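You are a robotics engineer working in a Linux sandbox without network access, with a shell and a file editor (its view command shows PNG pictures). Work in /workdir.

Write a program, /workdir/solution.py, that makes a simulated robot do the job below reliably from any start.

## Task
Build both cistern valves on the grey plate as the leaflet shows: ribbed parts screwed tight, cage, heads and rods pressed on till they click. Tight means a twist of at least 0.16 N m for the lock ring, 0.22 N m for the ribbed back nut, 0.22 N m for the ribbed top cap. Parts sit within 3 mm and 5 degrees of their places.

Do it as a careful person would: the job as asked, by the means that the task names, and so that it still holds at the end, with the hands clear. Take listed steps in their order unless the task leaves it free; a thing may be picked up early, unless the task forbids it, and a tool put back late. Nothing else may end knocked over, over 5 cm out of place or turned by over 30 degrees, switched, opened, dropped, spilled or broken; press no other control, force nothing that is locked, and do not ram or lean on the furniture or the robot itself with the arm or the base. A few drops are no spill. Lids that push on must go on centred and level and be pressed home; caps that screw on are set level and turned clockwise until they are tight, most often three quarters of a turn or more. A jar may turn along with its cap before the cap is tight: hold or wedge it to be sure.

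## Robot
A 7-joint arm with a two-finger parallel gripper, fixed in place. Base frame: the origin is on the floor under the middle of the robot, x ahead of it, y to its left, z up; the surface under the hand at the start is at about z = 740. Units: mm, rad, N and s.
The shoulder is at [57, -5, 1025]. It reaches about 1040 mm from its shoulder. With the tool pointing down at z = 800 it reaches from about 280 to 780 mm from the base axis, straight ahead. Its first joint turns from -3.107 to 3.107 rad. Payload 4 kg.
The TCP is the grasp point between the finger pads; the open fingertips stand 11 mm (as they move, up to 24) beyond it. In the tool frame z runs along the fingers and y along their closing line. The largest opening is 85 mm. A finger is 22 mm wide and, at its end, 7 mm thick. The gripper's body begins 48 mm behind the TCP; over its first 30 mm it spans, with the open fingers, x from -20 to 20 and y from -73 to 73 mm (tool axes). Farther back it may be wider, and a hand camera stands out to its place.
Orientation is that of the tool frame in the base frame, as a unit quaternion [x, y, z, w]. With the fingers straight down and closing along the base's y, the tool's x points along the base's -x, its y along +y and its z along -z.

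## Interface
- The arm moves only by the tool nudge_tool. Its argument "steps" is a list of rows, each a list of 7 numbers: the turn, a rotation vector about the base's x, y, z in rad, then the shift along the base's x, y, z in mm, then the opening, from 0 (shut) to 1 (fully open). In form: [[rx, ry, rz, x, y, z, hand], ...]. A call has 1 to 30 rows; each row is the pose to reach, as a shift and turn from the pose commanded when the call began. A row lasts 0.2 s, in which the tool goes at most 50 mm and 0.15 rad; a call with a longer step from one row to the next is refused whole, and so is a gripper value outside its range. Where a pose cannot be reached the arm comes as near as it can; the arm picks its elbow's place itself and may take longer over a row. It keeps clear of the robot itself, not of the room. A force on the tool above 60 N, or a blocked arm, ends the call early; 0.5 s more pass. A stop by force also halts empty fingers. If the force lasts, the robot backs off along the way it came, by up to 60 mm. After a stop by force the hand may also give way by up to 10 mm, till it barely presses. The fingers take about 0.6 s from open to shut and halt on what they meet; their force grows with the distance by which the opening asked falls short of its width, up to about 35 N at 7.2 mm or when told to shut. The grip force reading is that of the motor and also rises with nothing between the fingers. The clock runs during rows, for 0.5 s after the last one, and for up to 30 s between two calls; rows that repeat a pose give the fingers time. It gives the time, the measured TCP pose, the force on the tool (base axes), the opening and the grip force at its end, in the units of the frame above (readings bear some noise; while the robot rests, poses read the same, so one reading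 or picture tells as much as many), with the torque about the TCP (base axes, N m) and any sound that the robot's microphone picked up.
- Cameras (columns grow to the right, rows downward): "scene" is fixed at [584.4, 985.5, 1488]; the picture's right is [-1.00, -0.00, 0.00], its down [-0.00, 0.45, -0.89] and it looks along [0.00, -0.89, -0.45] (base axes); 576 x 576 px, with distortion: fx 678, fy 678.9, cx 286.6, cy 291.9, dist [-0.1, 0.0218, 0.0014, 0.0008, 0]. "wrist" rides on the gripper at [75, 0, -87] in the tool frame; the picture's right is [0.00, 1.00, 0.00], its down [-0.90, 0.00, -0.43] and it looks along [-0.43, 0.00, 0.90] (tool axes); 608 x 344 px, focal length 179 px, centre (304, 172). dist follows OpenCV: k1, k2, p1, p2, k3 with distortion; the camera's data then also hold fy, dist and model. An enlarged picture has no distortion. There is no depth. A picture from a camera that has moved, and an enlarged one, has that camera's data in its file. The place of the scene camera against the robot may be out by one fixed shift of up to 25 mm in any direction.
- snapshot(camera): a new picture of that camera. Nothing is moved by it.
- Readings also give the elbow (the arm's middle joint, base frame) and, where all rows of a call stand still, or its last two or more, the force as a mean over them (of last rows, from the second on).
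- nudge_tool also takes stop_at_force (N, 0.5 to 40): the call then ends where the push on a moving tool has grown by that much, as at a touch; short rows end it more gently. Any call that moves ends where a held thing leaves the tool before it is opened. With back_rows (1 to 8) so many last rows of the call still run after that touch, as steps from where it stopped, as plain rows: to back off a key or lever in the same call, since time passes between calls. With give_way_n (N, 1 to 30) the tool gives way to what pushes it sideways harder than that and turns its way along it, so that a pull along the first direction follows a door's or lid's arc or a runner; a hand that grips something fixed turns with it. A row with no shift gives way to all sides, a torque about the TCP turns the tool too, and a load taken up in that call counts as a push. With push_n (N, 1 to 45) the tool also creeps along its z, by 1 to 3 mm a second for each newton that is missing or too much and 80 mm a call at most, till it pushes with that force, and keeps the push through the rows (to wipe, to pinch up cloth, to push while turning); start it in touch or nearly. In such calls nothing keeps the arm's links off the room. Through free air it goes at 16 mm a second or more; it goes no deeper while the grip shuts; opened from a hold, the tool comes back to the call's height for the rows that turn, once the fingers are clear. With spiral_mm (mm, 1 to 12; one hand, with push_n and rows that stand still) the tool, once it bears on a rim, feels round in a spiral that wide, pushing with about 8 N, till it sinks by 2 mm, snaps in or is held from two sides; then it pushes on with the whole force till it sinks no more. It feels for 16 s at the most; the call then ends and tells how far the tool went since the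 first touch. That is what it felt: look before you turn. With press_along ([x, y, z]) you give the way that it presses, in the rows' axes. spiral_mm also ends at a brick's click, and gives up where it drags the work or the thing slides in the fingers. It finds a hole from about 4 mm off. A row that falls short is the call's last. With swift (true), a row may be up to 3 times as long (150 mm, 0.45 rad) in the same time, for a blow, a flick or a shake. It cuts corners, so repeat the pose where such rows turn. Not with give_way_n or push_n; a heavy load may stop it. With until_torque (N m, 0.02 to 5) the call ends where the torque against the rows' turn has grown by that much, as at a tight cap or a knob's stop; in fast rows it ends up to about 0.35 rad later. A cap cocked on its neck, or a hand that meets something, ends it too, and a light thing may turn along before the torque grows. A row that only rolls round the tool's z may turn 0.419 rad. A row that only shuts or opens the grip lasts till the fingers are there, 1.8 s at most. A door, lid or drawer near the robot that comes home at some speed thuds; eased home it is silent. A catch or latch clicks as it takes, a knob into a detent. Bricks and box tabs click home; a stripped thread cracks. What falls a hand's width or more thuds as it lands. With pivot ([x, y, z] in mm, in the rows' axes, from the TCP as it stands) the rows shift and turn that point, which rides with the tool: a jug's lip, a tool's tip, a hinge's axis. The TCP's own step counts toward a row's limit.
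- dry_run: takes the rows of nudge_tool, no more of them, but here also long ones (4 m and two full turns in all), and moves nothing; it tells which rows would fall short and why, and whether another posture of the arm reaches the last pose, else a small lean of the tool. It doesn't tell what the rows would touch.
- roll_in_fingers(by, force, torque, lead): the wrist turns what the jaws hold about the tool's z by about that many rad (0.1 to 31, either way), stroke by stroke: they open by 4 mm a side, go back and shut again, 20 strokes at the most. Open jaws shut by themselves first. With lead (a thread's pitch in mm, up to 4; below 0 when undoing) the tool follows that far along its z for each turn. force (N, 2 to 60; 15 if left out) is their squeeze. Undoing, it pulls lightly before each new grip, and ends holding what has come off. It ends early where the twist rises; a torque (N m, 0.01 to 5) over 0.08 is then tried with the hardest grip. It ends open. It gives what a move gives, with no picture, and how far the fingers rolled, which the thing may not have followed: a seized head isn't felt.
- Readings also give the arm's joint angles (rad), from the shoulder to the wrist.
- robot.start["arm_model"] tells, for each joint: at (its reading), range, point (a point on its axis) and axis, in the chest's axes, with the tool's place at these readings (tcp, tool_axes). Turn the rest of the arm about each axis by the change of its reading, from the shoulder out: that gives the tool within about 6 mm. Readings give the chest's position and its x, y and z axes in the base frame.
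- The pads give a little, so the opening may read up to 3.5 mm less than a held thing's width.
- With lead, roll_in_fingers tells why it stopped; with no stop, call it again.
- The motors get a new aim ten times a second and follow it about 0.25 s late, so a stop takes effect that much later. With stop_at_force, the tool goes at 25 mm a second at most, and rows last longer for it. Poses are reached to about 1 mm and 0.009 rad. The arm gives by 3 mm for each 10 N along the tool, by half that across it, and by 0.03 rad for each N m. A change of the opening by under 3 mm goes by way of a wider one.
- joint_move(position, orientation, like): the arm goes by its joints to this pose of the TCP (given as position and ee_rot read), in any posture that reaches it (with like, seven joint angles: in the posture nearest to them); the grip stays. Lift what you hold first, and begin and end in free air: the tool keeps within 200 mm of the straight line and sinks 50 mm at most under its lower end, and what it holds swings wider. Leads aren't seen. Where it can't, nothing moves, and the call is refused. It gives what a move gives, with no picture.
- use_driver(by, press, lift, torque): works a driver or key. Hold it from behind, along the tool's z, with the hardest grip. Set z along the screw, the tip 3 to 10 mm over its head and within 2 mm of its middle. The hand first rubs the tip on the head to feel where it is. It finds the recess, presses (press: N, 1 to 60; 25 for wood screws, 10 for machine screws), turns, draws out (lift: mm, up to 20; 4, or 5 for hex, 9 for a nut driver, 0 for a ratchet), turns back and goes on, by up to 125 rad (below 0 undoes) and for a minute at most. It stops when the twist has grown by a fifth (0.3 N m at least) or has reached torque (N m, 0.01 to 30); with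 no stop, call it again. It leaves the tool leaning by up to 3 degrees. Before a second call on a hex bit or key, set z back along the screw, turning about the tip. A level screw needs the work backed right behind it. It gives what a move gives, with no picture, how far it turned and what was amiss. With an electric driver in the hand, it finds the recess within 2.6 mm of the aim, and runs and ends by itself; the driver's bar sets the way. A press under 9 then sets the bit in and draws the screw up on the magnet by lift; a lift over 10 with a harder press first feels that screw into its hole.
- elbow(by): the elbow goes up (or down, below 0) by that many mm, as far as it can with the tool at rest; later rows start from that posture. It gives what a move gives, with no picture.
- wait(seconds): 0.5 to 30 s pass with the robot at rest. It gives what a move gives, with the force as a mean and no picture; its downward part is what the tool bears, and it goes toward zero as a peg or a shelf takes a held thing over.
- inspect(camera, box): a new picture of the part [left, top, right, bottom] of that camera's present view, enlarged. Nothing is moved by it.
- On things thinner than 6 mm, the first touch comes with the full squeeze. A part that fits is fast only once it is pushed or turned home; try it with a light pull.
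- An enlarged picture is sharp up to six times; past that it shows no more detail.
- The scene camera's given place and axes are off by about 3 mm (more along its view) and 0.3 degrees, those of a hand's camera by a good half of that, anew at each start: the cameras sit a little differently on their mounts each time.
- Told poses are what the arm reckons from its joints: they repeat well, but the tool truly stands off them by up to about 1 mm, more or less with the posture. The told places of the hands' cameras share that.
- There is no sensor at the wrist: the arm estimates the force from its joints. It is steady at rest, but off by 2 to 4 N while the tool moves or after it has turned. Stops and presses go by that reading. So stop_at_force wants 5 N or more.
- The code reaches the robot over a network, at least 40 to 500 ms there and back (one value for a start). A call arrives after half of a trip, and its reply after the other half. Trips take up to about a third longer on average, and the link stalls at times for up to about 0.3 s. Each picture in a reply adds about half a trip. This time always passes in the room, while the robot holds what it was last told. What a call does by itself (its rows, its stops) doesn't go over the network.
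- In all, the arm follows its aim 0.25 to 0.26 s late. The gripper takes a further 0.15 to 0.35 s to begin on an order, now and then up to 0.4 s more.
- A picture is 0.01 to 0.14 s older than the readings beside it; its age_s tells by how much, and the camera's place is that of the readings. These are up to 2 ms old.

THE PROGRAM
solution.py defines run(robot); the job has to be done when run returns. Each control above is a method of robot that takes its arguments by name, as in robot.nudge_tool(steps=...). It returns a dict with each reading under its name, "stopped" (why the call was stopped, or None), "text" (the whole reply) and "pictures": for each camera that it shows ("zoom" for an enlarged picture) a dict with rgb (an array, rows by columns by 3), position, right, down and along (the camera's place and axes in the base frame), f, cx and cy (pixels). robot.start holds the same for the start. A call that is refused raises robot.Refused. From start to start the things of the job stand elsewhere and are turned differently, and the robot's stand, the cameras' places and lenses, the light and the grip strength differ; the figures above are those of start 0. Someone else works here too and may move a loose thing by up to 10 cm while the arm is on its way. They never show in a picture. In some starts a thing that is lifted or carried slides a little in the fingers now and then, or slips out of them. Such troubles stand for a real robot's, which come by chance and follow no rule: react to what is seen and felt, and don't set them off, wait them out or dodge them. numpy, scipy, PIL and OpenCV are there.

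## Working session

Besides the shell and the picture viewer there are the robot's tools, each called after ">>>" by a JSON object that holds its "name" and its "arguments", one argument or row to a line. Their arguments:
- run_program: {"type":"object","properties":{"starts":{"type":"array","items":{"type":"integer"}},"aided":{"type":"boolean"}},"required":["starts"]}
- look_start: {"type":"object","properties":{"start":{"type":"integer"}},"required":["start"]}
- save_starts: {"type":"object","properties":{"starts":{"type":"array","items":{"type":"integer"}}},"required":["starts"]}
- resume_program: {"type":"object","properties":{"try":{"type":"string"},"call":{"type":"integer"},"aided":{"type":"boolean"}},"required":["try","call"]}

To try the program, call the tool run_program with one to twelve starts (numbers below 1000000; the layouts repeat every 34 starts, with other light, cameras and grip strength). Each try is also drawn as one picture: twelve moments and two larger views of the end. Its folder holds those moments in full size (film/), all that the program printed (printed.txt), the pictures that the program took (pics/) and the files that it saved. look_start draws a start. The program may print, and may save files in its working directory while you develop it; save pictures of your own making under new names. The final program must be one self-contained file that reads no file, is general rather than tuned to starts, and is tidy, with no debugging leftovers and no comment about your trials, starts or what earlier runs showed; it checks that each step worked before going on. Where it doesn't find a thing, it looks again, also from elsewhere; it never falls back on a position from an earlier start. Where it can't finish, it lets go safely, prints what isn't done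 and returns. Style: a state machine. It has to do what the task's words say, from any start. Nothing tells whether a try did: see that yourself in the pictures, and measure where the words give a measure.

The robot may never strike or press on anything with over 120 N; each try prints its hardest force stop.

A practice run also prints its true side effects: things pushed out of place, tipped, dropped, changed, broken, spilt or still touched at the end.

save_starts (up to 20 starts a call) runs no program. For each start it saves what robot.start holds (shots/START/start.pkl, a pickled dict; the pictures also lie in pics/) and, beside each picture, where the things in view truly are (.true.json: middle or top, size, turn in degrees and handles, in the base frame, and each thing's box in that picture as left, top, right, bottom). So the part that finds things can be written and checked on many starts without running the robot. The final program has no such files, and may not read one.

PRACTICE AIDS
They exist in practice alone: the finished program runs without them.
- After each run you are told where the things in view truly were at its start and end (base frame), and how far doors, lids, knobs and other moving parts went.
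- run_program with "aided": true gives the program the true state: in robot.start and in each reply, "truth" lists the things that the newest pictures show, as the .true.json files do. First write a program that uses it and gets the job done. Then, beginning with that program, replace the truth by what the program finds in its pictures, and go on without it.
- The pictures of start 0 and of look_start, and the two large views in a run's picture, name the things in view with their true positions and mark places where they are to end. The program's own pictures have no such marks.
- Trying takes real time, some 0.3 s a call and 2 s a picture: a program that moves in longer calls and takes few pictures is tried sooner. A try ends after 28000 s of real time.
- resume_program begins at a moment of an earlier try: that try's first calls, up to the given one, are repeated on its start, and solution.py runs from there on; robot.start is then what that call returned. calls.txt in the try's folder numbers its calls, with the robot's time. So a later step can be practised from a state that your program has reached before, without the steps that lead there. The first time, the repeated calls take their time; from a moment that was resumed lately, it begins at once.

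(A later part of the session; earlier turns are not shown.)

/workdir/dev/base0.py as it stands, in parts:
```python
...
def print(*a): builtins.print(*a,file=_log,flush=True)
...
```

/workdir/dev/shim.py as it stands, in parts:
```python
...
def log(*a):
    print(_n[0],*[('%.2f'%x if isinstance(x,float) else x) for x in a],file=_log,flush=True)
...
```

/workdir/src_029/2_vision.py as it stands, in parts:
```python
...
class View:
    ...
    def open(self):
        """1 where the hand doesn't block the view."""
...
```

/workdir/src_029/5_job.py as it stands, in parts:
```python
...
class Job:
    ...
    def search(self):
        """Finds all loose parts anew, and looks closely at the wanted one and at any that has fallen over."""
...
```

```bash
cd /workdir && tmp/B 029_start3 0 9999 170
```

```text
2 == SURVEY None 1 c0 real 2
27 == CALIBRATE None 1 c0 real 80
43 cal [0.59 -0.45 -0.96] [-0.01 -0.08 -0.04] [601.58 -176.92 740. ] [527.32 -251.21 740. ] 105.04 {'flush': ([604.69, -176.45, 740. ]), 'fill': ([529.31, -249.55, 740. ]
64 check rubber washer 0.67 [0.59 -0.01 0. ] T[0.9 -0.2 0.1] foot 20 yaw -149 tilt 0
87 check flush seal 0.63 [0.71 0.02 0. ] T[0.3 0.1 -0.4] foot 32 yaw 0 tilt 0
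103 == WIND_NUT ribbed back nut 1 c0 real 1172
103 arc 2.52 0.42
178 twist 0.19 False
200 twist 0.05 False
214 twist 0.17 False
229 twist 0.33 True
231 wound ribbed back nut T[0.3 -0.2 11. ] foot 29 yaw -86 tilt 0
238 check ribbed back nut 0.46 [0.02 -0.1 0. ] T[0.3 -0.3 0. ] foot 29 yaw -86 tilt 0
260 check overflow pipe 0.63 [-0.45 0.22 0. ] T[0.8 0.3 -0.8] foot 36 yaw -127 tilt 0
282 check blue float 0.65 [-0.01 -0.73 0. ] T[0.3 0.1 -0.4] foot 45 yaw 38 tilt 0
303 check weight ring 0.59 [0.56 -0.37 0. ] T[0.1 -0.3 -0.4] foot 40 yaw 89 tilt 0
324 check inlet filter 0.37 [0.56 0.27 0. ] T[0.9 0.1 0.5] foot 111 yaw -96 tilt 0
347 check yellow float 0.62 [0.15 -0.43 0. ] T[0.7 -0.3 -0.4] foot 52 yaw -20 tilt 0
370 check inlet head 0.47 [-0.29 -0.02 0. ] T[0. -0.2 -0.3] foot 117 yaw 21 tilt 0
392 check valve cage 0.35 [-0.2 0.08 0. ] T[0.4 0.2 0.1] foot 24 yaw 119 tilt 0
395 == SEARCH lock ring 1 c2 real 1814
427 tumbled lock ring [648.83 147.95 749.55] 0.74 0.43 T[0.1 -0.4 0.6] foot 0 yaw 23 tilt 0
427 == APPROACH lock ring 2 c2 real 1875
442 blocked lock ring REL 234.00 base 119.00 24.00 T[-0.7 0. 0.1] foot 153 yaw -7 tilt 1
443 == LINE_UP lock ring 2 c2 real 1912
445 == INSERT lock ring 2 c2 real 1914
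447 == RUN_DOWN lock ring 1 c1 real 1921
457 rub 12 4.75 foot 127.53 sunk 1.77 twist 0
458 rubbed lock ring REL 324.00 base 118.00 24.00 T[1.6 0.1 1.1] foot 127 yaw 82 tilt 0
465 rub 12 4.75 foot 125.23 sunk 2.30 twist 0
466 rubbed lock ring REL 54.00 base 117.00 24.00 T[1.6 0.1 0.8] foot 125 yaw 171 tilt 0
473 rub 12 4.75 foot 122.93 sunk 2.30 twist 0
474 rubbed lock ring REL 143.00 base 117.00 24.00 T[1.6 0.1 0.5] foot 122 yaw -100 tilt 0
481 rub 12 4.75 foot 120.83 sunk 2.10 twist 0
482 rubbed lock ring REL 250.00 base 105.00 24.00 T[1.6 0.1 0.4] foot 120 yaw -5 tilt 0
489 rub 12 4.75 foot 120.63 sunk 0.20 twist 0
490 rubbed lock ring REL 241.00 base -117.00 24.00 T[0.6 1.1 0.2] foot 120 yaw 124 tilt 0
490 == TIGHTEN_RING lock ring 1 c1 real 2087
503 rub 18 0.60 foot 120.63 sunk 0.00 twist 0.22
504 rubbed lock ring REL 241.00 base -146.00 24.00 T[0.6 0.1 0.2] foot 120 yaw 95 tilt 0
518 rub 24 0.60 foot 120.23 sunk 0.40 twist 0.29
519 rubbed lock ring REL 234.00 base -165.00 24.00 T[0.6 0.1 -0.2] foot 120 yaw 69 tilt 0
532 rub 31 0.60 foot 120.03 sunk 0.20 twist 0.35
533 rubbed lock ring REL 234.00 base 175.00 25.00 T[0.6 0.1 -1.4] foot 121 yaw 49 tilt 0
546 rub 40 0.90 foot 119.33 sunk 0.70 twist 0.30
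547 rubbed lock ring REL 233.00 base 147.00 24.00 T[0.6 0.1 -1.1] foot 120 yaw 20 tilt 0
553 check lock ring 0.54 [0.04 -0.5 0. ] T[0.6 -0.4 -0.5] foot 120 yaw 20 tilt 0
553 == PRESS_AGAIN lock ring 1 c1 real 2216
560 == CHECK lock ring 2 c2 real 2233
566 check lock ring 0.52 [-0.16 0.08 0. ] T[0.4 0.2 -0.5] foot 120 yaw 20 tilt 0
587 check diaphragm plug 0.61 [0.6 -0.66 0. ] T[0.6 0.1 -0.4] foot 155 yaw 80 tilt 1
602 == RUN_DOWN ribbed top cap 1 c2 real 2318
612 rub 12 4.75 foot 158.23 sunk 1.27 twist 0
613 rubbed ribbed top cap REL 327.00 base 21.00 117.00 T[1. -0.2 0.8] foot 157 yaw -12 tilt 1
620 rub 12 4.75 foot 156.33 sunk 1.90 twist 0
621 rubbed ribbed top cap REL 59.00 base 20.00 117.00 T[1. -0.2 0.9] foot 155 yaw 79 tilt 1
628 rub 12 4.75 foot 154.43 sunk 1.90 twist 0
629 rubbed ribbed top cap REL 151.00 base 19.00 117.00 T[1. -0.2 1. ] foot 153 yaw 170 tilt 1
636 rub 12 4.75 foot 152.53 sunk 1.90 twist 0
637 rubbed ribbed top cap REL 241.00 base 18.00 117.00 T[1. -0.2 0.1] foot 152 yaw -101 tilt 1
644 rub 12 4.75 foot 152.43 sunk 0.10 twist 0
645 rubbed ribbed top cap REL 232.00 base 160.00 117.00 T[0. -0.2 1. ] foot 152 yaw 32 tilt 0
645 == TIGHTEN_CAP ribbed top cap 1 c2 real 2458
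655 wedged ribbed top cap REL 213.00 base 149.00 115.00 T[-2. -5.2 0. ] foot 147 yaw 2 tilt 9
660 twist 0.44
673 check ribbed top cap 0.43 [-0.87 0.61 0. ] T[0.2 0.4 -0.4] foot 151 yaw 3 tilt 2
698 check rod head 0.36 [-0.57 -0.27 0. ] T[0. -0.2 0.5] foot 157 yaw -135 tilt 0
698 == PRESS_AGAIN rod head 1 c2 real 2594
709 == CHECK rod head 2 c3 real 2629
716 check rod head 0.35 [-0.15 -0.11 0. ] T[0.4 -0. 0.5] foot 157 yaw -134 tilt 0
738 check green push rod 0.63 [0.64 0.69 0. ] T[0.3 -0.1 0.1] foot 181 yaw -115 tilt 0
761 check orange push rod 0.42 [-0.79 -0.81 0. ] T[0.4 -0. 0.1] foot 181 yaw 27 tilt 0
761 == PARK orange push rod 1 c5 real 2731
763 parked orange push rod T[0.4 -0. 0.1] foot 181 yaw 27 tilt 0
763 END real 2734
```

```bash
cd /workdir && free -m; cat /sys/fs/cgroup/memory.max /sys/fs/cgroup/memory.peak /sys/fs/cgroup/memory.events 2>/dev/null; dmesg 2>/dev/null | tail -5; for s in 0 5 1 2; do grep '==' runs/029_start$s/log.txt | awk '{printf "%s:%s ", $1, $NF}' | cut -c1-330; echo; done; df -h /workdir | tail -1; du -sh runs
```

```text
               total        used        free      shared  buff/cache   available
Mem:            3984         356        3408          13         447        3628
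Swap:              0           0           0
2:2 23:71 39:110 39:110 43:121 48:128 50:132 52:135 53:141 54:143 60:151 60:151 64:161 

2:2 23:68 39:110 39:110 43:121 48:129 50:135 52:138 53:143 54:145 60:347 60:347 64:356 69:364 72:428 74:675 75:681 76:683 

2:2 24:44 40:81 40:81 44:90 49:97 51:102 53:105 54:112 55:114 61:124 61:124 65:134 70:140 73:146 75:149 76:154 77:155 84:166 84:166 89:176 94:184 96:291 98:385 99:392 100:394 259:1532 352:1730 422:1906 483:2067 604:2330 705:2543 785:2738 856:2940 896:3050 903:3067 903:3067 906:3075 911:3085 914:3095 916:3099 917:3105 918:3107 92

2:2 27:75 43:114 43:114 47:126 52:133 54:139 56:142 57:148 58:149 64:159 64:159 68:168 73:175 76:182 78:381 82:388 84:392 85:397 86:398 93:689 93:689 98:710 103:723 105:737 107:742 108:766 109:832 290:1601 307:1628 314:1644 314:1644 317:1650 322:1658 325:1665 327:1668 331:1678 333:1682 337:1692 339:1695 344:1709 346:1712 350:172

/dev/vda        252G  3.5G   78G   5% /
2.1G	runs
```

```bash
cd /workdir && cat > tmp/E <<'E'
#!/bin/bash
# E run : only the unusual events
/workdir/tmp/S $1 ${2:-0} ${3:-99999} ${4:-150} | grep -v '^[0-9]* \(found\|hold\|loose\|gripped\|held\|insert\|check\|rub\|cal\|arc\|wound\|wedged\|parked\)\|== \(CHOOSE\|APPROACH\|PICK\|CARRY\|LINE_UP\|INSERT\|RELEASE\|CHECK\|CLICK\|SURVEY\|CALIBRATE\|WIND_NUT\|RUN_DOWN\|TIGHTEN_RING\|TIGHTEN_CAP\|PRESS_AGAIN\|PARK\) .* 1 clicks\|== CHECK \(lock ring\|rod head\) 2\|== \(PICK\|CARRY\|INSERT\)' | uniq | sed -e 's/TRUE d /T/' -e 's/ clicks / c/' -e 's/ real [0-9]*$//'
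E
chmod +x tmp/E; for s in 1 2 7 8 9; do echo "--- $s"; tmp/E 029_start$s; done
```

```text
--- 1
5 !REFUSED joint_move it found no way there; nothing moved {'position': [-37.84074131070838, 551.3866060576472, 1100.0], 'like': [1.746413254476952, 0
6 !REFUSED joint_move it found no way there; nothing moved {'position': [-37.84074131070838, 551.3866060576472, 1100.0], 'like': [1.746413254476952, 0
196 twist -0.04 False
215 twist 0.09 False
229 twist -0.10 False
243 twist 0.00 False
257 twist -0.21 False
259 == WIND_NUT ribbed back nut 2 c0
275 twist 0.00 False
289 twist 0.20 False
303 twist 0.15 False
317 twist 0.15 False
350 twist -0.07 False
352 == WIND_NUT ribbed back nut 3 c0
371 twist -0.06 False
406 twist -0.06 False
420 twist -0.10 False
422 == WIND_NUT ribbed back nut 4 c0
437 twist -0.08 False
472 twist 0.18 False
483 == WIND_NUT ribbed back nut 5 c0
498 twist 0.38 False
512 twist 0.15 False
526 twist 0.00 False
545 twist -0.02 False
559 twist -0.10 False
573 twist 0.03 False
588 twist 0.09 False
602 twist 0.09 False
604 == WIND_NUT ribbed back nut 6 c0
619 twist 0.14 False
633 twist 0.05 False
648 twist 0.21 False
666 twist 0.12 False
680 twist 0.07 False
695 twist 0.24 False
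705 == WIND_NUT ribbed back nut 7 c0
724 twist 0.21 False
743 twist 0.09 False
765 twist 0.18 False
783 twist 0.13 False
785 == WIND_NUT ribbed back nut 8 c0
805 twist 0.07 False
819 twist 0.11 False
833 twist -0.08 False
856 == WIND_NUT ribbed back nut 9 c0
875 twist 0.26 False
894 twist 0.26 True
1288 twist 0.42
1350 == ALIGN rod head 1 c3
1356 == CHECK rod head 3 c3
1408 END
--- 2
81 blocked flush seal T[-0.7 -0.8 -1.2] foot 80 yaw -125 tilt 4
82 == LINE_UP flush seal 2 c0
202 twist 0.33 False
217 twist 0.32 False
231 twist 0.48 False
245 twist 0.08 False
259 twist 0.33 False
273 twist 0.29 False
288 twist 0.37 False
290 == WIND_NUT ribbed back nut 2 c0
305 twist 0.20 True
330 blocked overflow pipe T[2.3 -1.9 10.4] foot 36 yaw 71 tilt 0
331 == LINE_UP overflow pipe 2 c0
336 blocked overflow pipe T[2.5 -2.6 11.1] foot 36 yaw 73 tilt 2
337 == LINE_UP overflow pipe 3 c0
343 blocked overflow pipe T[1.8 -3.4 10.3] foot 36 yaw 77 tilt 3
344 == LINE_UP overflow pipe 4 c0
349 blocked overflow pipe T[4. -3.8 10.5] foot 36 yaw 79 tilt 4
350 == LINE_UP overflow pipe 5 c0
355 blocked overflow pipe T[4.3 -4.1 11.1] foot 43 yaw 79 tilt 5
356 == LINE_UP overflow pipe 6 c0
361 blocked overflow pipe T[4.8 -4.7 10.3] foot 43 yaw 79 tilt 5
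362 == LINE_UP overflow pipe 7 c0
367 blocked overflow pipe T[3.8 -4.1 10.7] foot 51 yaw 80 tilt 7
368 == LINE_UP overflow pipe 8 c0
373 blocked overflow pipe T[3.8 -3.5 10.3] foot 70 yaw 80 tilt 5
374 == SET_DOWN overflow pipe 1 c0
387 tumbled overflow pipe [123.27 -516.48 819.59] 0.66 0.26 T[-1.9 -1.4 0.2] foot 0 yaw 24 tilt 0
387 == APPROACH overflow pipe 2 c0
409 == CHOOSE overflow pipe 2 c0
757 twist -0.14
764 == TIGHTEN_CAP ribbed top cap 2 c2
779 twist 0.48
835 == ALIGN rod head 1 c3
841 == CHECK rod head 3 c3
888 == CHECK green push rod 2 c4
919 END
--- 7
195 twist -0.02 False
209 twist -0.18 False
224 twist -0.20 False
238 twist -0.01 False
252 twist -0.00 False
266 twist -0.09 False
281 twist -0.08 False
283 == WIND_NUT ribbed back nut 2 c0
302 twist -0.17 False
316 twist 0.29 True
587 == TIGHTEN_RING lock ring 2 c1
657 blocked ribbed top cap REL 151.00 base -82.00 117.00 T[-0.7 0.4 1.5] foot 162 yaw 69 tilt 0
658 == LINE_UP ribbed top cap 2 c2
720 twist 0.27
824 END
--- 8
230 twist 0.12 False
270 twist 0.28 True
447 blocked lock ring REL 166.00 base 133.00 24.00 T[-1.9 -0.8 0.2] foot 155 yaw -61 tilt 0
448 == LINE_UP lock ring 2 c2
453 blocked lock ring REL 166.00 base 133.00 24.00 T[-0.2 -0.6 -0.2] foot 153 yaw -61 tilt 0
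454 == LINE_UP lock ring 3 c2
672 twist 0.31
730 == ALIGN rod head 1 c3
736 == CHECK rod head 3 c3
788 END
--- 9
196 twist -0.01 False
210 twist 0.15 False
225 twist 0.04 False
239 twist 0.16 False
253 twist -0.03 False
267 twist 0.12 False
282 twist 0.02 False
296 twist 0.20 False
298 == WIND_NUT ribbed back nut 2 c0
313 twist -0.08 False
328 twist 0.12 False
346 twist -0.07 False
360 twist -0.04 False
375 twist 0.06 False
389 twist 0.15 False
403 twist 0.05 False
418 twist -0.21 False
432 twist -0.05 False
434 == WIND_NUT ribbed back nut 3 c0
449 twist 0.10 False
463 twist 0.04 False
478 twist -0.03 False
492 twist -0.01 False
506 twist 0.05 False
520 twist 0.17 False
535 twist -0.09 False
549 twist 0.07 False
563 twist 0.31 False
578 twist 0.09 False
580 == WIND_NUT ribbed back nut 4 c0
595 twist -0.13 False
609 twist 0.07 False
628 twist -0.12 False
646 twist 0.16 False
660 twist 0.10 False
675 twist -0.08 False
689 twist 0.11 False
703 twist -0.14 False
705 == WIND_NUT ribbed back nut 5 c0
725 twist 0.03 False
739 twist -0.09 False
753 twist 0.15 False
767 twist 0.15 False
786 twist -0.06 False
800 twist 0.15 False
814 twist 0.18 False
829 twist 0.26 False
831 == WIND_NUT ribbed back nut 6 c0
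847 twist -0.08 False
861 twist 0.30 True
1253 twist 0.53
1359 END
```

```bash
cd /workdir && tmp/L 029_start9 100 260 200 | sed -e 's/last:\[[^]]*\]//' | awk 'NR<8 || NR>62' | cut -c1-190 | head -90
```

```text
100   > nudge {n:1,} [598.6,-251.3,835.6] F [0.9,-1.67,1.27] T [0.29,0.14,0.08] w 45.90 0.10 q3,6,7 [0,0.71,-0.04] t 330.70  
100 == WIND_NUT ribbed back nut 1 clicks 0 real 1181
100 arc 2.38 0.42
101   > nudge {n:6,} [597.7,-250.6,945.4] F [0,-0.6,0.4] T [0.13,-0.08,-0.17] w 45.90 0.10 q3,6,7 [0.01,0.99,-0.04] t 333.10  
102   > joint {} [595.3,-255.4,946.1] F [-1.5,0,0.3] T [0.02,-0.46,-0.28] w 45.90 0.10 q3,6,7 [-0.03,1.51,1.99] t 340.20  
103   > nudge {n:1,} [595.3,-255.3,946.1] F [-1.57,0.13,0.25] T [0.02,-0.46,-0.24] w 58.10 0.10 q3,6,7 [-0.03,1.51,1.99] t 341.70  
104   > nudge {saf:14,n:8,} [595.6,-254.7,810.5] F [0.1,-1.2,1.5] T [-0.08,0.05,0.17] w 58.10 0.10 q3,6,7 [-0.06,1.24,2.11] t 348.30  
160   > nudge {n:1,} [598.6,-254.1,802.8] F [1.71,-0.79,0.19] T [-0.09,0.06,-0.04] w 34.30 22.20 q3,6,7 [-0.04,1.75,2.52] t 517.50  
161   > nudge {until_torque:0.4,n:16,} [594.1,-250.9,802.1] F [2.7,4.5,-1.1] T [0.02,0.2,-0.05] w 34.00 21.20 q3,6,7 [0.04,0.32,1.57] t 521.70  
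162   > nudge {n:1,} [593.3,-251.6,801.8] F [1.52,2.94,-1.07] T [-0.03,0.42,-0.02] w 58.50 0.00 q3,6,7 [0.04,0.32,1.58] t 523.40  
163   > nudge {n:16,} [597.5,-254.6,802.1] F [1.9,1.7,0.3] T [-0.18,0.02,0.19] w 58.50 0.10 q3,6,7 [-0.06,1.75,2.52] t 527.60  
164   > nudge {n:1,} [598.8,-254.4,802.8] F [3.3,1.44,0.94] T [-0.04,-0.08,0.05] w 34.30 21.30 q3,6,7 [-0.06,1.75,2.52] t 529.60  
165   > nudge {until_torque:0.4,n:16,} [593.9,-250.9,802.0] F [1.3,4.1,0.3] T [-0.04,0.23,0.0] w 34.30 21.30 q3,6,7 [0.04,0.32,1.56] t 533.80  
166   > nudge {n:1,} [593.7,-251.0,801.9] F [0.42,2.07,-1.93] T [-0.16,0.43,0.0] w 58.50 0.10 q3,6,7 [0.03,0.31,1.56] t 536.00  
167   > nudge {n:16,} [597.7,-255.1,801.0] F [-0.4,-0.8,0.5] T [0.17,0.1,-0.01] w 58.50 0.10 q3,6,7 [-0.07,1.76,2.52] t 540.20  
168   > nudge {n:1,} [598.7,-254.6,801.5] F [1.28,-0.48,0.39] T [-0.14,0.18,0.02] w 34.70 21.70 q3,6,7 [-0.07,1.76,2.52] t 541.80  
169   > nudge {until_torque:0.4,n:16,} [593.6,-250.8,800.6] F [-0.4,4.3,-2.5] T [-0.16,-0.04,0.09] w 34.70 21.90 q3,6,7 [0.01,0.3,1.55] t 546.00  
170   > nudge {n:1,} [593.4,-251.6,800.6] F [-0.75,2.46,-2.77] T [-0.13,-0.05,0.1] w 58.10 0.10 q3,6,7 [0.01,0.3,1.55] t 548.00  
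171   > nudge {n:16,} [598.0,-254.4,800.3] F [0.9,0.6,-1.2] T [0.03,0.12,0.12] w 58.10 0.00 q3,6,7 [-0.08,1.75,2.51] t 552.20  
172   > nudge {n:1,} [598.6,-254.0,801.0] F [2.62,0.43,-0.64] T [-0.01,0.15,-0.11] w 34.70 22.10 q3,6,7 [-0.08,1.75,2.51] t 554.30  
173   > nudge {until_torque:0.4,n:16,} [594.0,-250.9,800.3] F [1.0,3.8,-2.4] T [-0.03,0.01,0.16] w 34.70 21.70 q3,6,7 [-0.01,0.29,1.55] t 559.00  
174   > nudge {n:1,} [593.5,-251.3,800.1] F [-0.2,1.77,-2.15] T [-0.07,0.24,0.22] w 58.10 0.00 q3,6,7 [-0.01,0.29,1.55] t 560.60  
175   > nudge {n:16,} [597.7,-254.6,799.7] F [0.1,-0.8,0.2] T [0,-0.11,0.16] w 58.10 0.00 q3,6,7 [-0.1,1.75,2.51] t 564.80  
176   > nudge {n:1,} [598.6,-254.2,800.4] F [1.97,-1.55,0.32] T [0.12,-0.11,0.18] w 34.70 21.80 q3,6,7 [-0.1,1.75,2.51] t 567.10  
177   > nudge {until_torque:0.4,n:16,} [593.7,-250.9,799.5] F [0.9,4.0,-2.6] T [-0.1,0.28,-0.12] w 34.70 22.40 q3,6,7 [-0.02,0.28,1.54] t 571.20  
178   > nudge {n:1,} [593.2,-251.6,799.6] F [0.26,2.65,-2.57] T [-0.31,0.24,-0.11] w 58.10 0.10 q3,6,7 [-0.02,0.28,1.54] t 572.90  
179   > nudge {n:16,} [598.1,-254.8,799.9] F [-0.4,0.3,-0.3] T [-0.07,-0.09,-0.11] w 58.10 0.10 q3,6,7 [-0.1,1.75,2.51] t 577.00  
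180   > nudge {n:1,} [598.6,-254.6,800.3] F [1.45,0.84,-0.77] T [-0.15,-0.1,-0.1] w 34.70 21.70 q3,6,7 [-0.1,1.75,2.51] t 579.30  
181   > nudge {until_torque:0.4,n:16,} [593.8,-250.8,799.6] F [0.3,3.5,-1.2] T [-0.1,0.29,-0.02] w 34.70 22.10 q3,6,7 [-0.05,0.26,1.5] t 583.60  
182   > nudge {n:1,} [593.1,-251.6,799.6] F [0.15,2.1,-0.84] T [-0.25,0.52,0.02] w 58.10 0.00 q3,6,7 [-0.05,0.27,1.5] t 585.20  
183   > nudge {n:16,} [597.8,-254.4,799.4] F [0.9,0,1.3] T [-0.09,0.27,0.03] w 58.10 0.10 q3,6,7 [-0.14,1.75,2.5] t 589.50  
184   > nudge {n:1,} [598.6,-254.5,799.9] F [1.36,-0.46,1.51] T [0.11,0.19,-0.14] w 34.30 22.30 q3,6,7 [-0.14,1.75,2.5] t 591.30  
185   > nudge {until_torque:0.4,n:16,} [595.1,-255.0,799.3] F [0.1,1.1,-0.7] T [-0.16,0.1,0.06] w 34.00 22.10 q3,6,7 [-0.1,1.09,2.02] t 593.90 stopped in row 8:the tor
186   > nudge {n:1,} [595.3,-253.9,799.5] F [-0.07,0.85,-1.64] T [-0.13,0.14,0.21] w 58.10 0.00 q3,6,7 [-0.1,1.09,2.02] t 595.60  
187   > nudge {n:9,} [598.7,-253.8,800.0] F [1.2,-1.1,0.3] T [0.07,-0.03,0.14] w 58.10 0.00 q3,6,7 [-0.15,1.75,2.5] t 598.40  
188   > nudge {n:1,} [598.6,-253.8,800.4] F [1.56,-0.68,-0.31] T [0.05,0.18,0.19] w 34.30 21.80 q3,6,7 [-0.15,1.76,2.5] t 600.30  
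189   > nudge {n:15,} [597.2,-252.2,799.8] F [1.4,4.4,-0.8] T [-0.13,0.16,0.18] w 34.00 22.30 q3,6,7 [-0.12,1.21,2.1] t 604.30  
190   > wait {seconds:0.5} [597.1,-252.3,799.8] F [1.98,4.57,-1.82] T [-0.06,0.06,0.06] w 34.00 21.90 q3,6,7 [-0.12,1.21,2.09] t 605.80  
191   > wait {seconds:0.5} [597.2,-252.3,799.8] F [1.84,4.68,-1.46] T [-0.06,0.21,-0.06] w 34.00 21.80 q3,6,7 [-0.12,1.21,2.09] t 607.30  
192   > wait {seconds:0.5} [597.2,-252.4,799.9] F [1.23,4.72,-1.49] T [-0.16,-0.26,-0.24] w 34.00 21.40 q3,6,7 [-0.12,1.21,2.09] t 608.80  
193   > nudge {n:1,} [596.4,-254.5,800.0] F [0.52,1.8,-1.08] T [-0.15,0.21,0.2] w 58.10 0.20 q3,6,7 [-0.11,1.22,2.09] t 611.00  
194   > wait {seconds:0.5} [596.4,-254.4,800.1] F [0.81,0.88,-1.09] T [-0.06,0.19,0.23] w 58.10 0.00 q3,6,7 [-0.11,1.22,2.09] t 612.50  
195   > wait {seconds:0.5} [596.4,-254.4,800.0] F [0.63,0.95,-1.07] T [-0.01,0.17,0.19] w 58.10 0.10 q3,6,7 [-0.11,1.22,2.09] t 614.00  
196   > wait {seconds:0.5} [596.4,-254.4,800.1] F [0.4,0.75,-1.03] T [0.02,0.09,0.12] w 58.10 0.00 q3,6,7 [-0.11,1.22,2.09] t 615.50  
196 twist -0.01 False
197   > nudge {n:8,} [598.3,-253.6,799.4] F [1.0,-0.7,1.0] T [0.14,-0.04,0.15] w 58.10 0.10 q3,6,7 [-0.15,1.75,2.5] t 618.10  
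198   > nudge {n:1,} [598.9,-253.9,800.4] F [0.22,-0.25,1.25] T [0.09,-0.35,-0.07] w 34.70 21.60 q3,6,7 [-0.15,1.75,2.5] t 619.90  
199   > nudge {until_torque:0.4,n:16,} [597.7,-252.7,799.7] F [-0.2,2.8,-1.1] T [-0.04,0.41,0.37] w 33.70 21.90 q3,6,7 [-0.16,1.58,2.33] t 621.50 stopped in row 4:the 
200   > nudge {n:1,} [597.7,-253.7,799.9] F [-0.21,2.62,-2.0] T [-0.13,0.15,0.21] w 57.50 0.10 q3,6,7 [-0.16,1.56,2.33] t 623.30  
201   > nudge {n:4,} [598.5,-255.4,799.8] F [1.8,0.9,-0.6] T [-0.23,0.26,0.33] w 57.50 0.20 q3,6,7 [-0.17,1.74,2.49] t 625.20  
202   > nudge {n:1,} [599.1,-255.8,800.5] F [3.84,0.85,-0.89] T [-0.3,0.14,0.23] w 34.70 22.10 q3,6,7 [-0.17,1.73,2.49] t 627.30  
203   > nudge {n:15,} [595.6,-255.7,800.1] F [1.5,3.2,-2.6] T [-0.16,0.09,0.31] w 34.30 20.90 q3,6,7 [-0.15,1.19,2.07] t 631.30  
204   > wait {seconds:0.5} [595.6,-255.7,800.1] F [1.86,3.24,-1.49] T [-0.25,0.26,0.05] w 34.30 21.30 q3,6,7 [-0.15,1.19,2.07] t 632.80  
205   > wait {seconds:0.5} [595.6,-255.7,800.0] F [1.1,2.9,-1.79] T [-0.23,0.57,0.1] w 34.30 20.70 q3,6,7 [-0.15,1.19,2.07] t 634.30  
206   > wait {seconds:0.5} [595.6,-255.7,800.0] F [0.52,2.18,-1.46] T [-0.11,0.58,0.15] w 34.30 20.00 q3,6,7 [-0.15,1.19,2.07] t 635.80  
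207   > nudge {n:1,} [595.6,-255.7,800.0] F [0.2,2.2,-1.61] T [-0.29,0.35,0.09] w 58.50 0.00 q3,6,7 [-0.15,1.19,2.06] t 637.40  
208   > wait {seconds:0.5} [595.6,-255.7,800.0] F [0.44,1.72,-1.43] T [-0.29,0.31,0.14] w 58.50 0.10 q3,6,7 [-0.15,1.19,2.06] t 638.80  
209   > wait {seconds:0.5} [595.6,-255.7,800.0] F [0.43,1.73,-1.31] T [-0.3,0.36,0.14] w 58.50 0.00 q3,6,7 [-0.15,1.19,2.06] t 640.30  
210   > wait {seconds:0.5} [595.6,-255.7,800.0] F [0.49,1.96,-1.4] T [-0.31,0.3,0.2] w 58.50 0.10 q3,6,7 [-0.15,1.19,2.06] t 641.80  
210 twist 0.15 False
211   > nudge {n:8,} [598.6,-255.9,800.1] F [0.7,1.0,-1.1] T [-0.13,0.36,0.14] w 58.50 0.10 q3,6,7 [-0.19,1.73,2.48] t 644.90  
212   > joint {} [598.7,-254.5,799.5] F [1.0,1.2,-1.3] T [-0.2,0.33,0.12] w 58.50 0.10 q3,6,7 [-0.02,1.76,2.53] t 646.50  
213   > nudge {n:1,} [599.1,-254.4,799.4] F [1.97,1.87,-1.49] T [-0.44,0.12,0.09] w 34.70 21.60 q3,6,7 [-0.02,1.76,2.53] t 648.60  
214   > nudge {until_torque:0.4,n:16,} [597.6,-253.5,799.2] F [2.5,1.7,-0.6] T [0.29,0.06,0.15] w 33.70 22.00 q3,6,7 [-0.04,1.57,2.38] t 650.20 stopped in row 4:the to
215   > nudge {n:1,} [597.7,-254.6,799.1] F [0.83,0.81,-0.94] T [0.33,0.03,0.21] w 58.10 0.10 q3,6,7 [-0.04,1.57,2.38] t 652.00  
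216   > nudge {n:4,} [598.7,-254.8,800.1] F [0.6,-0.3,0.0] T [0.18,0.06,0.23] w 58.10 0.10 q3,6,7 [-0.04,1.75,2.52] t 653.80  
217   > nudge {n:1,} [598.7,-254.8,799.8] F [1.76,-1.18,-0.46] T [0.38,0.13,0.16] w 34.70 22.30 q3,6,7 [-0.04,1.74,2.52] t 656.00  
218   > nudge {n:15,} [596.2,-254.2,799.7] F [1.2,3.1,1.9] T [0.08,0.42,0.21] w 34.30 21.80 q3,6,7 [-0.01,1.23,2.14] t 660.10  
219   > wait {seconds:0.5} [596.2,-254.1,799.7] F [1.52,3.26,0.31] T [0.19,0.28,-0.06] w 34.30 21.70 q3,6,7 [-0.01,1.22,2.14] t 661.70  
220   > wait {seconds:0.5} [596.2,-254.1,799.6] F [1.67,3.23,0.39] T [0.24,0.21,-0.02] w 34.00 21.80 q3,6,7 [-0.01,1.22,2.14] t 663.30  
221   > wait {seconds:0.5} [596.2,-254.1,799.5] F [1.11,3.26,0.44] T [0.22,0.61,0.04] w 34.00 22.10 q3,6,7 [-0.01,1.22,2.14] t 664.80  
222   > nudge {n:1,} [595.4,-255.2,799.5] F [0.77,1.66,-1.33] T [0.06,0.05,0.01] w 58.50 0.10 q3,6,7 [-0.01,1.23,2.15] t 666.60  
223   > wait {seconds:0.5} [595.5,-255.1,799.6] F [-0.13,0.98,-1.56] T [-0.03,0.04,0.03] w 58.50 0.00 q3,6,7 [-0.01,1.23,2.15] t 668.10  
224   > wait {seconds:0.5} [595.5,-255.1,799.6] F [-0.13,0.9,-1.49] T [0.01,0.04,0.1] w 58.50 0.10 q3,6,7 [-0.01,1.23,2.15] t 669.60  
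225   > wait {seconds:0.5} [595.5,-255.1,799.6] F [0.07,0.69,-1.37] T [0.05,0.05,0.13] w 58.50 0.10 q3,6,7 [-0.01,1.23,2.15] t 671.10  
225 twist 0.04 False
226   > nudge {n:8,} [598.4,-254.9,799.6] F [-0.7,-0.5,-0.3] T [0.22,-0.16,-0.05] w 58.50 0.00 q3,6,7 [-0.06,1.75,2.52] t 673.70  
227   > nudge {n:1,} [599.1,-255.1,800.0] F [1.14,-1.37,-0.03] T [0.19,-0.06,-0.11] w 34.70 22.00 q3,6,7 [-0.06,1.74,2.52] t 676.00  
228   > nudge {until_torque:0.4,n:16,} [597.8,-253.7,799.6] F [2.1,1.7,0.7] T [-0.05,0.5,0.22] w 33.70 19.80 q3,6,7 [-0.07,1.57,2.37] t 678.10 stopped in row 4:the tor
229   > nudge {n:1,} [597.9,-254.6,799.5] F [0.85,1.43,-0.19] T [-0.05,0.28,0.19] w 58.10 0.00 q3,6,7 [-0.07,1.57,2.37] t 680.00  
230   > nudge {n:4,} [597.8,-254.8,799.9] F [1.2,0.4,-0.5] T [0.1,0.25,0.25] w 58.10 0.00 q3,6,7 [-0.08,1.74,2.52] t 681.80  
231   > nudge {n:1,} [598.7,-254.9,800.1] F [2.09,0.28,-0.69] T [0.11,0.06,0.05] w 34.70 21.80 q3,6,7 [-0.08,1.74,2.52] t 683.60  
232   > nudge {n:15,} [596.1,-254.8,799.8] F [3.9,2.7,-0.8] T [-0.14,0.47,0.29] w 34.30 21.80 q3,6,7 [-0.07,1.21,2.12] t 687.60  
233   > wait {seconds:0.5} [596.0,-254.9,799.9] F [4.02,2.93,-0.56] T [-0.2,0.38,-0.09] w 34.30 22.30 q3,6,7 [-0.07,1.21,2.12] t 689.10  
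234   > wait {seconds:0.5} [596.0,-254.9,799.9] F [3.57,3.8,-0.53] T [-0.04,0.43,0.05] w 34.30 21.60 q3,6,7 [-0.07,1.21,2.12] t 690.60  
235   > wait {seconds:0.5} [596.0,-255.0,799.9] F [3.15,3.4,-0.17] T [0,0.37,0.38] w 34.30 21.90 q3,6,7 [-0.07,1.21,2.12] t 692.10  
236   > nudge {n:1,} [595.7,-255.4,799.7] F [0.46,1.96,-1.13] T [0.06,0.01,0.14] w 58.50 0.00 q3,6,7 [-0.06,1.22,2.12] t 693.70  
237   > wait {seconds:0.5} [595.8,-255.4,799.8] F [-0.33,1.17,-1.75] T [0.04,-0.03,0.14] w 58.50 0.10 q3,6,7 [-0.06,1.22,2.12] t 695.20  
238   > wait {seconds:0.5} [595.8,-255.4,799.8] F [-0.57,1.22,-1.86] T [0.04,-0.04,0.14] w 58.50 0.00 q3,6,7 [-0.06,1.22,2.12] t 696.80  
239   > wait {seconds:0.5} [595.8,-255.4,799.8] F [-0.75,1.43,-1.91] T [0.03,-0.09,0.14] w 58.50 0.10 q3,6,7 [-0.06,1.22,2.12] t 698.20  
```

```bash
cd /workdir && cat > tmp/nut.py <<'E'
import re,sys,glob
for d in sorted(glob.glob('runs/'+sys.argv[1]+'_*')):
    on=False; out=[]; g=None
    for l in open(d+'/log.txt'):
        if '== ' in l: on='WIND_NUT' in l
        if not on: continue
        if 'until_torque' in l:
            m=re.search(r'stopped in row (\d+)',l); out.append(m.group(1) if m else '.')
            g=re.search(r' w [\d.]+ ([\d.]+)',l).group(1)
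    print(d[5:],g,' '.join(out)[:170])
E
python3 tmp/nut.py 029; python3 tmp/nut.py 028; grep -m2 'the torque' runs/029_start9/log.txt | cut -c200-600
```

```text
029_start0 None 
029_start1 20.80 . . . . . . . . . . . . . . . . . . . 5 . 3 9 9 15 14 5 4 3 . . . . 4 . 4 . . . . . 4 15 13 . . . . . 4 . . 5 5 4 . 5 15 4 6 15 5 5 15 . 5 6 5 . . . 5 . 5 . . 5 . 5 . 16 
029_start10 43.60 . . . 7 . . 14 . 15 . . . . . 12 . . 11 17
029_start11 21.70 . . . . . . . . 6 . . . . . . . 9 . . . . 8 3 3 . 8 4 . 13 3 4 4 . 14 4
029_start13 41.20 . . . . . . . . . . . . . . . . . . . . 15
029_start18 21.20 . . . . . . . . . . . . . . . . . . . . 4 . 14 . . . . 4 . . . . 3 . . . . . . . . 15 . . . . . . . 5 . . . . . 4 . . 12 . 10 . 4
029_start2 33.40 . . . 9 . 12 . . . . . . . . . . . . 13 2 3 3 2 3 3 3
029_start3 27.40 . . . . . . . . . . . . . . 17 . . 14 5 5
029_start5 None 
029_start7 25.50 . 6 . . . . . . . . . . . . . . . . 17 4 3 3 10 4 3 . 3 3
029_start8 25.80 . . . . . . . . . . . . . . . . . . . . . . . . . . 8 . . . . . . 10
029_start9 18.90 . . . . . . . . . . . . . . . . . . . 8 4 4 4 4 3 4 4 3 4 . 5 4 4 4 4 4 4 4 4 3 8 4 3 15 4 3 3 3 3 . 4 . 3 3 5 3 8 . 5 15 3 3 . 10 4 10 5 5 4
028_start1 None 
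028_start10 43.80 14 . 8 . . . . 8 15 . . . . . 11 . . . . 8
028_start4 40.00 . 12 12 . . . 8 9 . . 6 . . . 13 . . . . 9 . . . . . 10
028_start6 33.70 . . . . . . . . . . . . . . . . . . 6
 593.90 stopped in row 8: the torque grew by the amount asked; the commanded pose is now the measured one 
] t 621.50 stopped in row 4: the torque grew by the amount asked; the commanded pose is now the measured one 
```

```bash
cd /workdir && for s in 1 2 3 7 8 9 10 11 13 18; do echo -n "$s: "; grep -E '^[0-9]+ (rub |rubbed lock|== TIGHTEN_RING)' runs/029_start$s/log.txt | awk '/ rub /{f=$3;t=$NF;ft=$6} /rubbed lock/{printf "[%s tw%s R%d f%s] ", f,t,$6,ft}' | sed -e 's/\[12 tw0 /[/g'; echo; done; for s in 1 2 3 7 8 9 10 11 13 18; do echo -n "$s: "; grep -E '^[0-9]+ (rubbed ribbed top|wedged|twist [-0-9.]+$|check ribbed top)' runs/029_start$s/log.txt | awk '/rubbed/{printf "%d ",$7} /wedged/{printf "| W%d tilt%s ",$7,$NF} /twist/{printf "tw%s ",$3} /check/{printf "end tilt %s", $NF}'; echo; done
```

```text
1: [R289 f127.93] [R18 f125.53] [R107 f123.23] [R215 f120.83] [R207 f120.93] [18 tw0.32 R206 f120.83] [24 tw0.25 R200 f120.53] [31 tw0.23 R199 f119.93] [40 tw0.26 R200 f119.43] 
2: [R228 f128.73] [R321 f126.53] [R55 f124.33] [R156 f121.83] [R144 f121.63] [18 tw0.35 R143 f121.33] [24 tw0.06 R137 f120.93] [31 tw0.34 R137 f120.43] [40 tw0.24 R137 f120.03] 
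3: [R324 f127.53] [R54 f125.23] [R143 f122.93] [R250 f120.83] [R241 f120.63] [18 tw0.22 R241 f120.63] [24 tw0.29 R234 f120.23] [31 tw0.35 R234 f120.03] [40 tw0.30 R233 f119.33] 
7: [R159 f127.23] [R248 f124.93] [R338 f122.73] [R87 f120.43] [R75 f120.23] [18 tw0.27 R74 f119.93] [24 tw0.30 R68 f119.63] [31 tw0.12 R68 f119.23] [40 tw0.37 R68 f118.63] 
8: [R256 f127.53] [R344 f125.23] [R74 f123.03] [R178 f120.73] [R171 f120.13] [18 tw0.09 R171 f120.23] [24 tw0.11 R166 f120.13] [31 tw0.32 R165 f119.83] [40 tw0.41 R165 f118.63] 
9: [R300 f127.53] [R30 f125.43] [R118 f123.13] [R227 f120.93] [R218 f120.73] [18 tw-0.00 R216 f120.23] [24 tw0.16 R210 f119.83] [31 tw0.30 R210 f119.63] [40 tw0.29 R210 f119.03] 
10: [R123 f127.93] [R213 f125.53] [R304 f123.33] [R50 f120.73] [R40 f120.73] [18 tw0.11 R40 f120.73] [24 tw0.21 R32 f120.43] [31 tw0.31 R32 f120.23] [40 tw0.45 R32 f119.73] 
11: [R315 f127.83] [R44 f125.53] [R133 f123.33] [R243 f121.13] [R233 f121.13] [18 tw0.11 R233 f120.73] [24 tw0.08 R225 f120.23] [31 tw0.35 R225 f119.63] [40 tw0.32 R225 f119.13] 
13: [R338 f128.03] [R73 f125.83] [R164 f123.53] [R261 f121.53] [R249 f120.63] [18 tw0.29 R249 f120.43] [24 tw0.18 R243 f120.33] [31 tw0.19 R244 f120.43] [40 tw0.31 R244 f119.93] 
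18: [R311 f127.73] [R44 f125.53] [R136 f123.23] [R236 f120.53] [R228 f120.53] [18 tw0.15 R227 f120.43] [24 tw0.21 R220 f119.63] [31 tw0.25 R221 f119.13] [40 tw0.31 R221 f117.83] 
1: 243 6 121 235 128 | W116 tilt9 tw0.42 end tilt 1end tilt 1
2: 229 356 84 181 | W135 tilt10 tw-0.14 | W110 tilt10 tw0.48 end tilt 3end tilt 3
3: 327 59 151 241 232 | W213 tilt9 tw0.44 end tilt 2end tilt 2
7: 265 15 127 238 146 | W136 tilt10 tw0.27 end tilt 2end tilt 2
8: 238 343 88 202 127 | W113 tilt10 tw0.31 end tilt 1end tilt 1
9: 326 58 153 249 228 | W213 tilt10 tw0.53 end tilt 3end tilt 3
10: 104 198 293 28 4 | W343 tilt9 tw0.63 end tilt 2end tilt 2
11: 343 85 189 297 235 | W220 tilt10 tw0.42 end tilt 2end tilt 2
13: 162 271 13 118 56 | W32 tilt8 tw0.22 | W31 tilt9 tw0.50 end tilt 3end tilt 3
18: 6 118 229 352 258 | W249 tilt10 tw0.15 | W243 tilt10 tw0.45 end tilt 2end tilt 2
```

```bash
cd /workdir && cat > tmp/held.py <<'E'
import re,sys,glob,numpy as np
n=0
for pat in sys.argv[1:]:
  for d in sorted(glob.glob('runs/'+pat+'_*')):
    for l in open(d+'/log.txt'):
        m=re.match(r'(\d+) held (.*?) ([\d.]+) \[(.*?)\] TRUE d \[(.*?)\] foot (\S+) yaw (\S+) tilt (\S+)',l)
        if m:
            n+=1
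            f=np.array(m[4].split(),float); e=np.array(m[5].split(),float)
            if np.linalg.norm(f)>1.5 or np.hypot(*e[:2])>1.7 or abs(e[2])>1.8 or float(m[8])>2: print(d[5:],m[1],m[2],m[3],'fit',f,'err',e,'tilt',m[8])
        if 'RECOVER' in l: print(d[5:],l.strip())
print(n)
E
python3 tmp/held.py 028 029; for s in 10 11 13 18; do echo "--- $s"; tmp/E 029_start$s | grep -v 'twist\|WIND'; done
```

```text
028_start10 75 == RECOVER flush seal 1 clicks 0 real 165
028_start4 102 ribbed back nut 0.40 fit [-1.36  0.97 -0.  ] err [-1.1 -0.   0.1] tilt 0
028_start4 575 diaphragm plug 0.70 fit [0.88 1.62 0.  ] err [-1.2  0.3 -0.4] tilt 1
028_start6 367 == RECOVER lock ring 1 clicks 2 real 901
029_start10 594 == RECOVER ribbed top cap 1 clicks 2 real 2371
029_start11 502 inlet head 0.43 fit [ 1.55  1.13 -0.  ] err [ 0.9 -1.3  1.9] tilt 0
029_start13 97 ribbed back nut 0.45 fit [-1.41 -0.02  0.  ] err [-1.8 -1.  -0.9] tilt 0
029_start18 52 rubber washer 0.58 fit [-1.05  0.55  0.  ] err [-1.1 -1.5 -1. ] tilt 1
029_start2 55 rubber washer 0.57 fit [-1.65  0.07  0.  ] err [-1.2  0.1 -1.8] tilt 1
029_start2 83 flush seal 0.50 fit [ 0.12 -0.07  0.  ] err [-0.9 -0.6  0.2] tilt 4
029_start2 326 overflow pipe 0.24 fit [ 2.11 -0.21 -0.01] err [ 2.2 -2.3 11.5] tilt 1
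029_start2 332 overflow pipe 0.24 fit [ 2.12  0.33 -0.  ] err [ 2.3 -3.5 11.6] tilt 1
029_start2 338 overflow pipe 0.25 fit [2.06 0.52 0.01] err [ 3.6 -3.4 10.9] tilt 2
029_start2 345 overflow pipe 0.23 fit [ 2.77 -0.03 -0.  ] err [ 4.  -3.2 11.3] tilt 4
029_start2 351 overflow pipe 0.27 fit [1.27 0.49 0.  ] err [ 4.6 -4.4 11.5] tilt 4
029_start2 357 overflow pipe 0.23 fit [ 0.75 -0.49 -0.  ] err [ 4.7 -4.2 11.1] tilt 5
029_start2 363 overflow pipe 0.22 fit [0.8 0.4 0. ] err [ 4.7 -5.4 11.1] tilt 5
029_start2 369 overflow pipe 0.22 fit [-1.74 -0.77 -0.01] err [ 1.8 -3.1 11. ] tilt 7
029_start7 55 rubber washer 0.59 fit [-0.99  0.34 -0.  ] err [-1.8  0.3 -2.4] tilt 1
029_start8 443 lock ring 0.50 fit [-2.03  0.79  0.01] err [-2.5 -0.8 -1.5] tilt 0
029_start8 449 lock ring 0.60 fit [ 1.7  -0.43 -0.  ] err [-0.8 -0.8  0.5] tilt 0
029_start9 51 rubber washer 0.53 fit [-1.7   0.72 -0.  ] err [-1.6  0.7 -2.3] tilt 2
029_start9 1169 diaphragm plug 0.63 fit [-0.84  0.28 -0.  ] err [-1.9  1.  -1.2] tilt 1
029_start9 1191 ribbed top cap 0.57 fit [-0.84  1.49 -0.  ] err [-1.   0.3 -1.3] tilt 0
223
--- 10
277 == SEARCH weight ring 1 c0
309 tumbled weight ring [639.61 20.74 745.65] 0.59 179.31 T[0.5 -0.2 -0.2] foot 0 yaw -18 tilt 0
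317 tumbled orange push rod [321. -501. 769.] 0.66 57.13 T[0.2 0.2 0.4] foot -5 yaw 12 tilt 57
317 == APPROACH weight ring 2 c0
442 blocked lock ring REL 34.00 base 47.00 24.00 T[-0.3 1.4 -0.6] foot 152 yaw 81 tilt 1
443 == LINE_UP lock ring 2 c2
594 == RECOVER ribbed top cap 1 c2
597 dropped ribbed top cap REL 305.00 base -160.00 117.00 T[386.0, -436.0, 748.0] foot 0 yaw 145 tilt 0
597 == SEARCH ribbed top cap 1 c2
629 tumbled ribbed top cap [386.2 -435.72 748.6 ] 0.53 0.14 T[0.4 0.5 0.9] foot 0 yaw 145 tilt 0
635 tumbled orange push rod [339. -465. 747.] 0.64 85.13 T[0.7 -0.5 0.5] foot -6 yaw 84 tilt 85
635 == APPROACH ribbed top cap 2 c2
785 == SEARCH orange push rod 1 c4
817 tumbled orange push rod [350.73 -463.45 746.5 ] 0.63 85.03 T[0.8 -0.3 0.4] foot -6 yaw 84 tilt 85
817 == APPROACH orange push rod 2 c4
817 == SEARCH orange push rod 1 c4
849 tumbled orange push rod [350.8 -463.28 746.42] 0.63 84.88 T[0.8 -0.4 0.5] foot -6 yaw 84 tilt 85
849 == APPROACH orange push rod 3 c4
849 == SEARCH orange push rod 1 c4
881 tumbled orange push rod [350.8 -463.43 746.5 ] 0.63 85.01 T[0.9 -0.3 0.2] foot -6 yaw 84 tilt 85
881 == APPROACH orange push rod 4 c4
881 == SEARCH orange push rod 1 c4
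913 tumbled orange push rod [350.85 -463.34 746.25] 0.63 85.27 T[0.8 -0.3 0.8] foot -6 yaw 84 tilt 85
913 == APPROACH orange push rod 5 c4
913 == SEARCH orange push rod 1 c4
945 tumbled orange push rod [350.77 -463.33 746.79] 0.64 84.97 T[0.8 -0.5 0.6] foot -6 yaw 84 tilt 85
945 == APPROACH orange push rod 6 c4
945 == SEARCH orange push rod 1 c4
977 tumbled orange push rod [350.84 -463.46 746.56] 0.64 85.10 T[0.9 -0.4 1. ] foot -6 yaw 84 tilt 85
977 == APPROACH orange push rod 7 c4
977 == SEARCH orange push rod 1 c4
1009 tumbled orange push rod [350.9 -463.35 747.03] 0.64 85.09 T[0.9 -0.4 0.6] foot -6 yaw 84 tilt 85
1009 == APPROACH orange push rod 8 c4
1009 == SEARCH orange push rod 1 c4
1041 tumbled orange push rod [350.87 -463.35 746.56] 0.64 84.84 T[0.8 -0.3 0.2] foot -6 yaw 84 tilt 85
1041 == APPROACH orange push rod 9 c4
1041 == SEARCH orange push rod 1 c4
1073 tumbled orange push rod [350.77 -463.29 746.23] 0.64 85.20 T[0.8 -0.3 0.7] foot -6 yaw 84 tilt 85
1073 == APPROACH orange push rod 10 c4
1073 == SEARCH orange push rod 1 c4
1105 tumbled orange push rod [350.78 -463.32 746.72] 0.63 85.23 T[0.8 -0.2 0.5] foot -6 yaw 84 tilt 85
1105 Traceback (most recent call last):
 File "solution.py", line 1782, in run
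 job.run()
 ~~~~~~~^^
 File "solution.py", line 1867, in _jrun
 _Jrun(j,setup(j,state) or state)
 ~~~~~^^^^^^^^^^^^^^^^^^^^^^^^^^^
 File "solution.py", line 1239, in run
 raise Trouble(f"the step {state.name} keeps failing")
<run_path>.Trouble: the step APPROACH keeps failing

1107 END
--- 11
819 == ALIGN rod head 1 c3
825 == CHECK rod head 3 c3
900 == CHECK orange push rod 2 c5
909 END
--- 13
5 !REFUSED joint_move it found no way there; nothing moved {'position': [-81.43285514219147, 541.8456860456932, 1100.0], 'like': [1.8261200700722788, 
6 !REFUSED joint_move it found no way there; nothing moved {'position': [-81.43285514219147, 541.8456860456932, 1100.0], 'like': [1.8261200700722788, 
593 == TIGHTEN_CAP ribbed top cap 2 c2
665 == ALIGN rod head 1 c3
671 == CHECK rod head 3 c3
677 == ALIGN rod head 2 c3
683 == CHECK rod head 4 c3
689 == ALIGN rod head 3 c3
695 == CHECK rod head 5 c3
701 == ALIGN rod head 4 c3
707 == CHECK rod head 6 c3
713 == ALIGN rod head 5 c3
719 == CHECK rod head 7 c3
725 == ALIGN rod head 6 c3
731 == CHECK rod head 8 c3
784 END
--- 18
5 !REFUSED joint_move it found no way there; nothing moved {'position': [-78.26327405631986, 542.6631248272054, 1100.0], 'like': [1.8202748947638918, 
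6 !REFUSED joint_move it found no way there; nothing moved {'position': [-78.26327405631986, 542.6631248272054, 1100.0], 'like': [1.8202748947638918, 
877 == TIGHTEN_CAP ribbed top cap 2 c2
950 == ALIGN rod head 1 c3
956 == CHECK rod head 3 c3
1008 END
```

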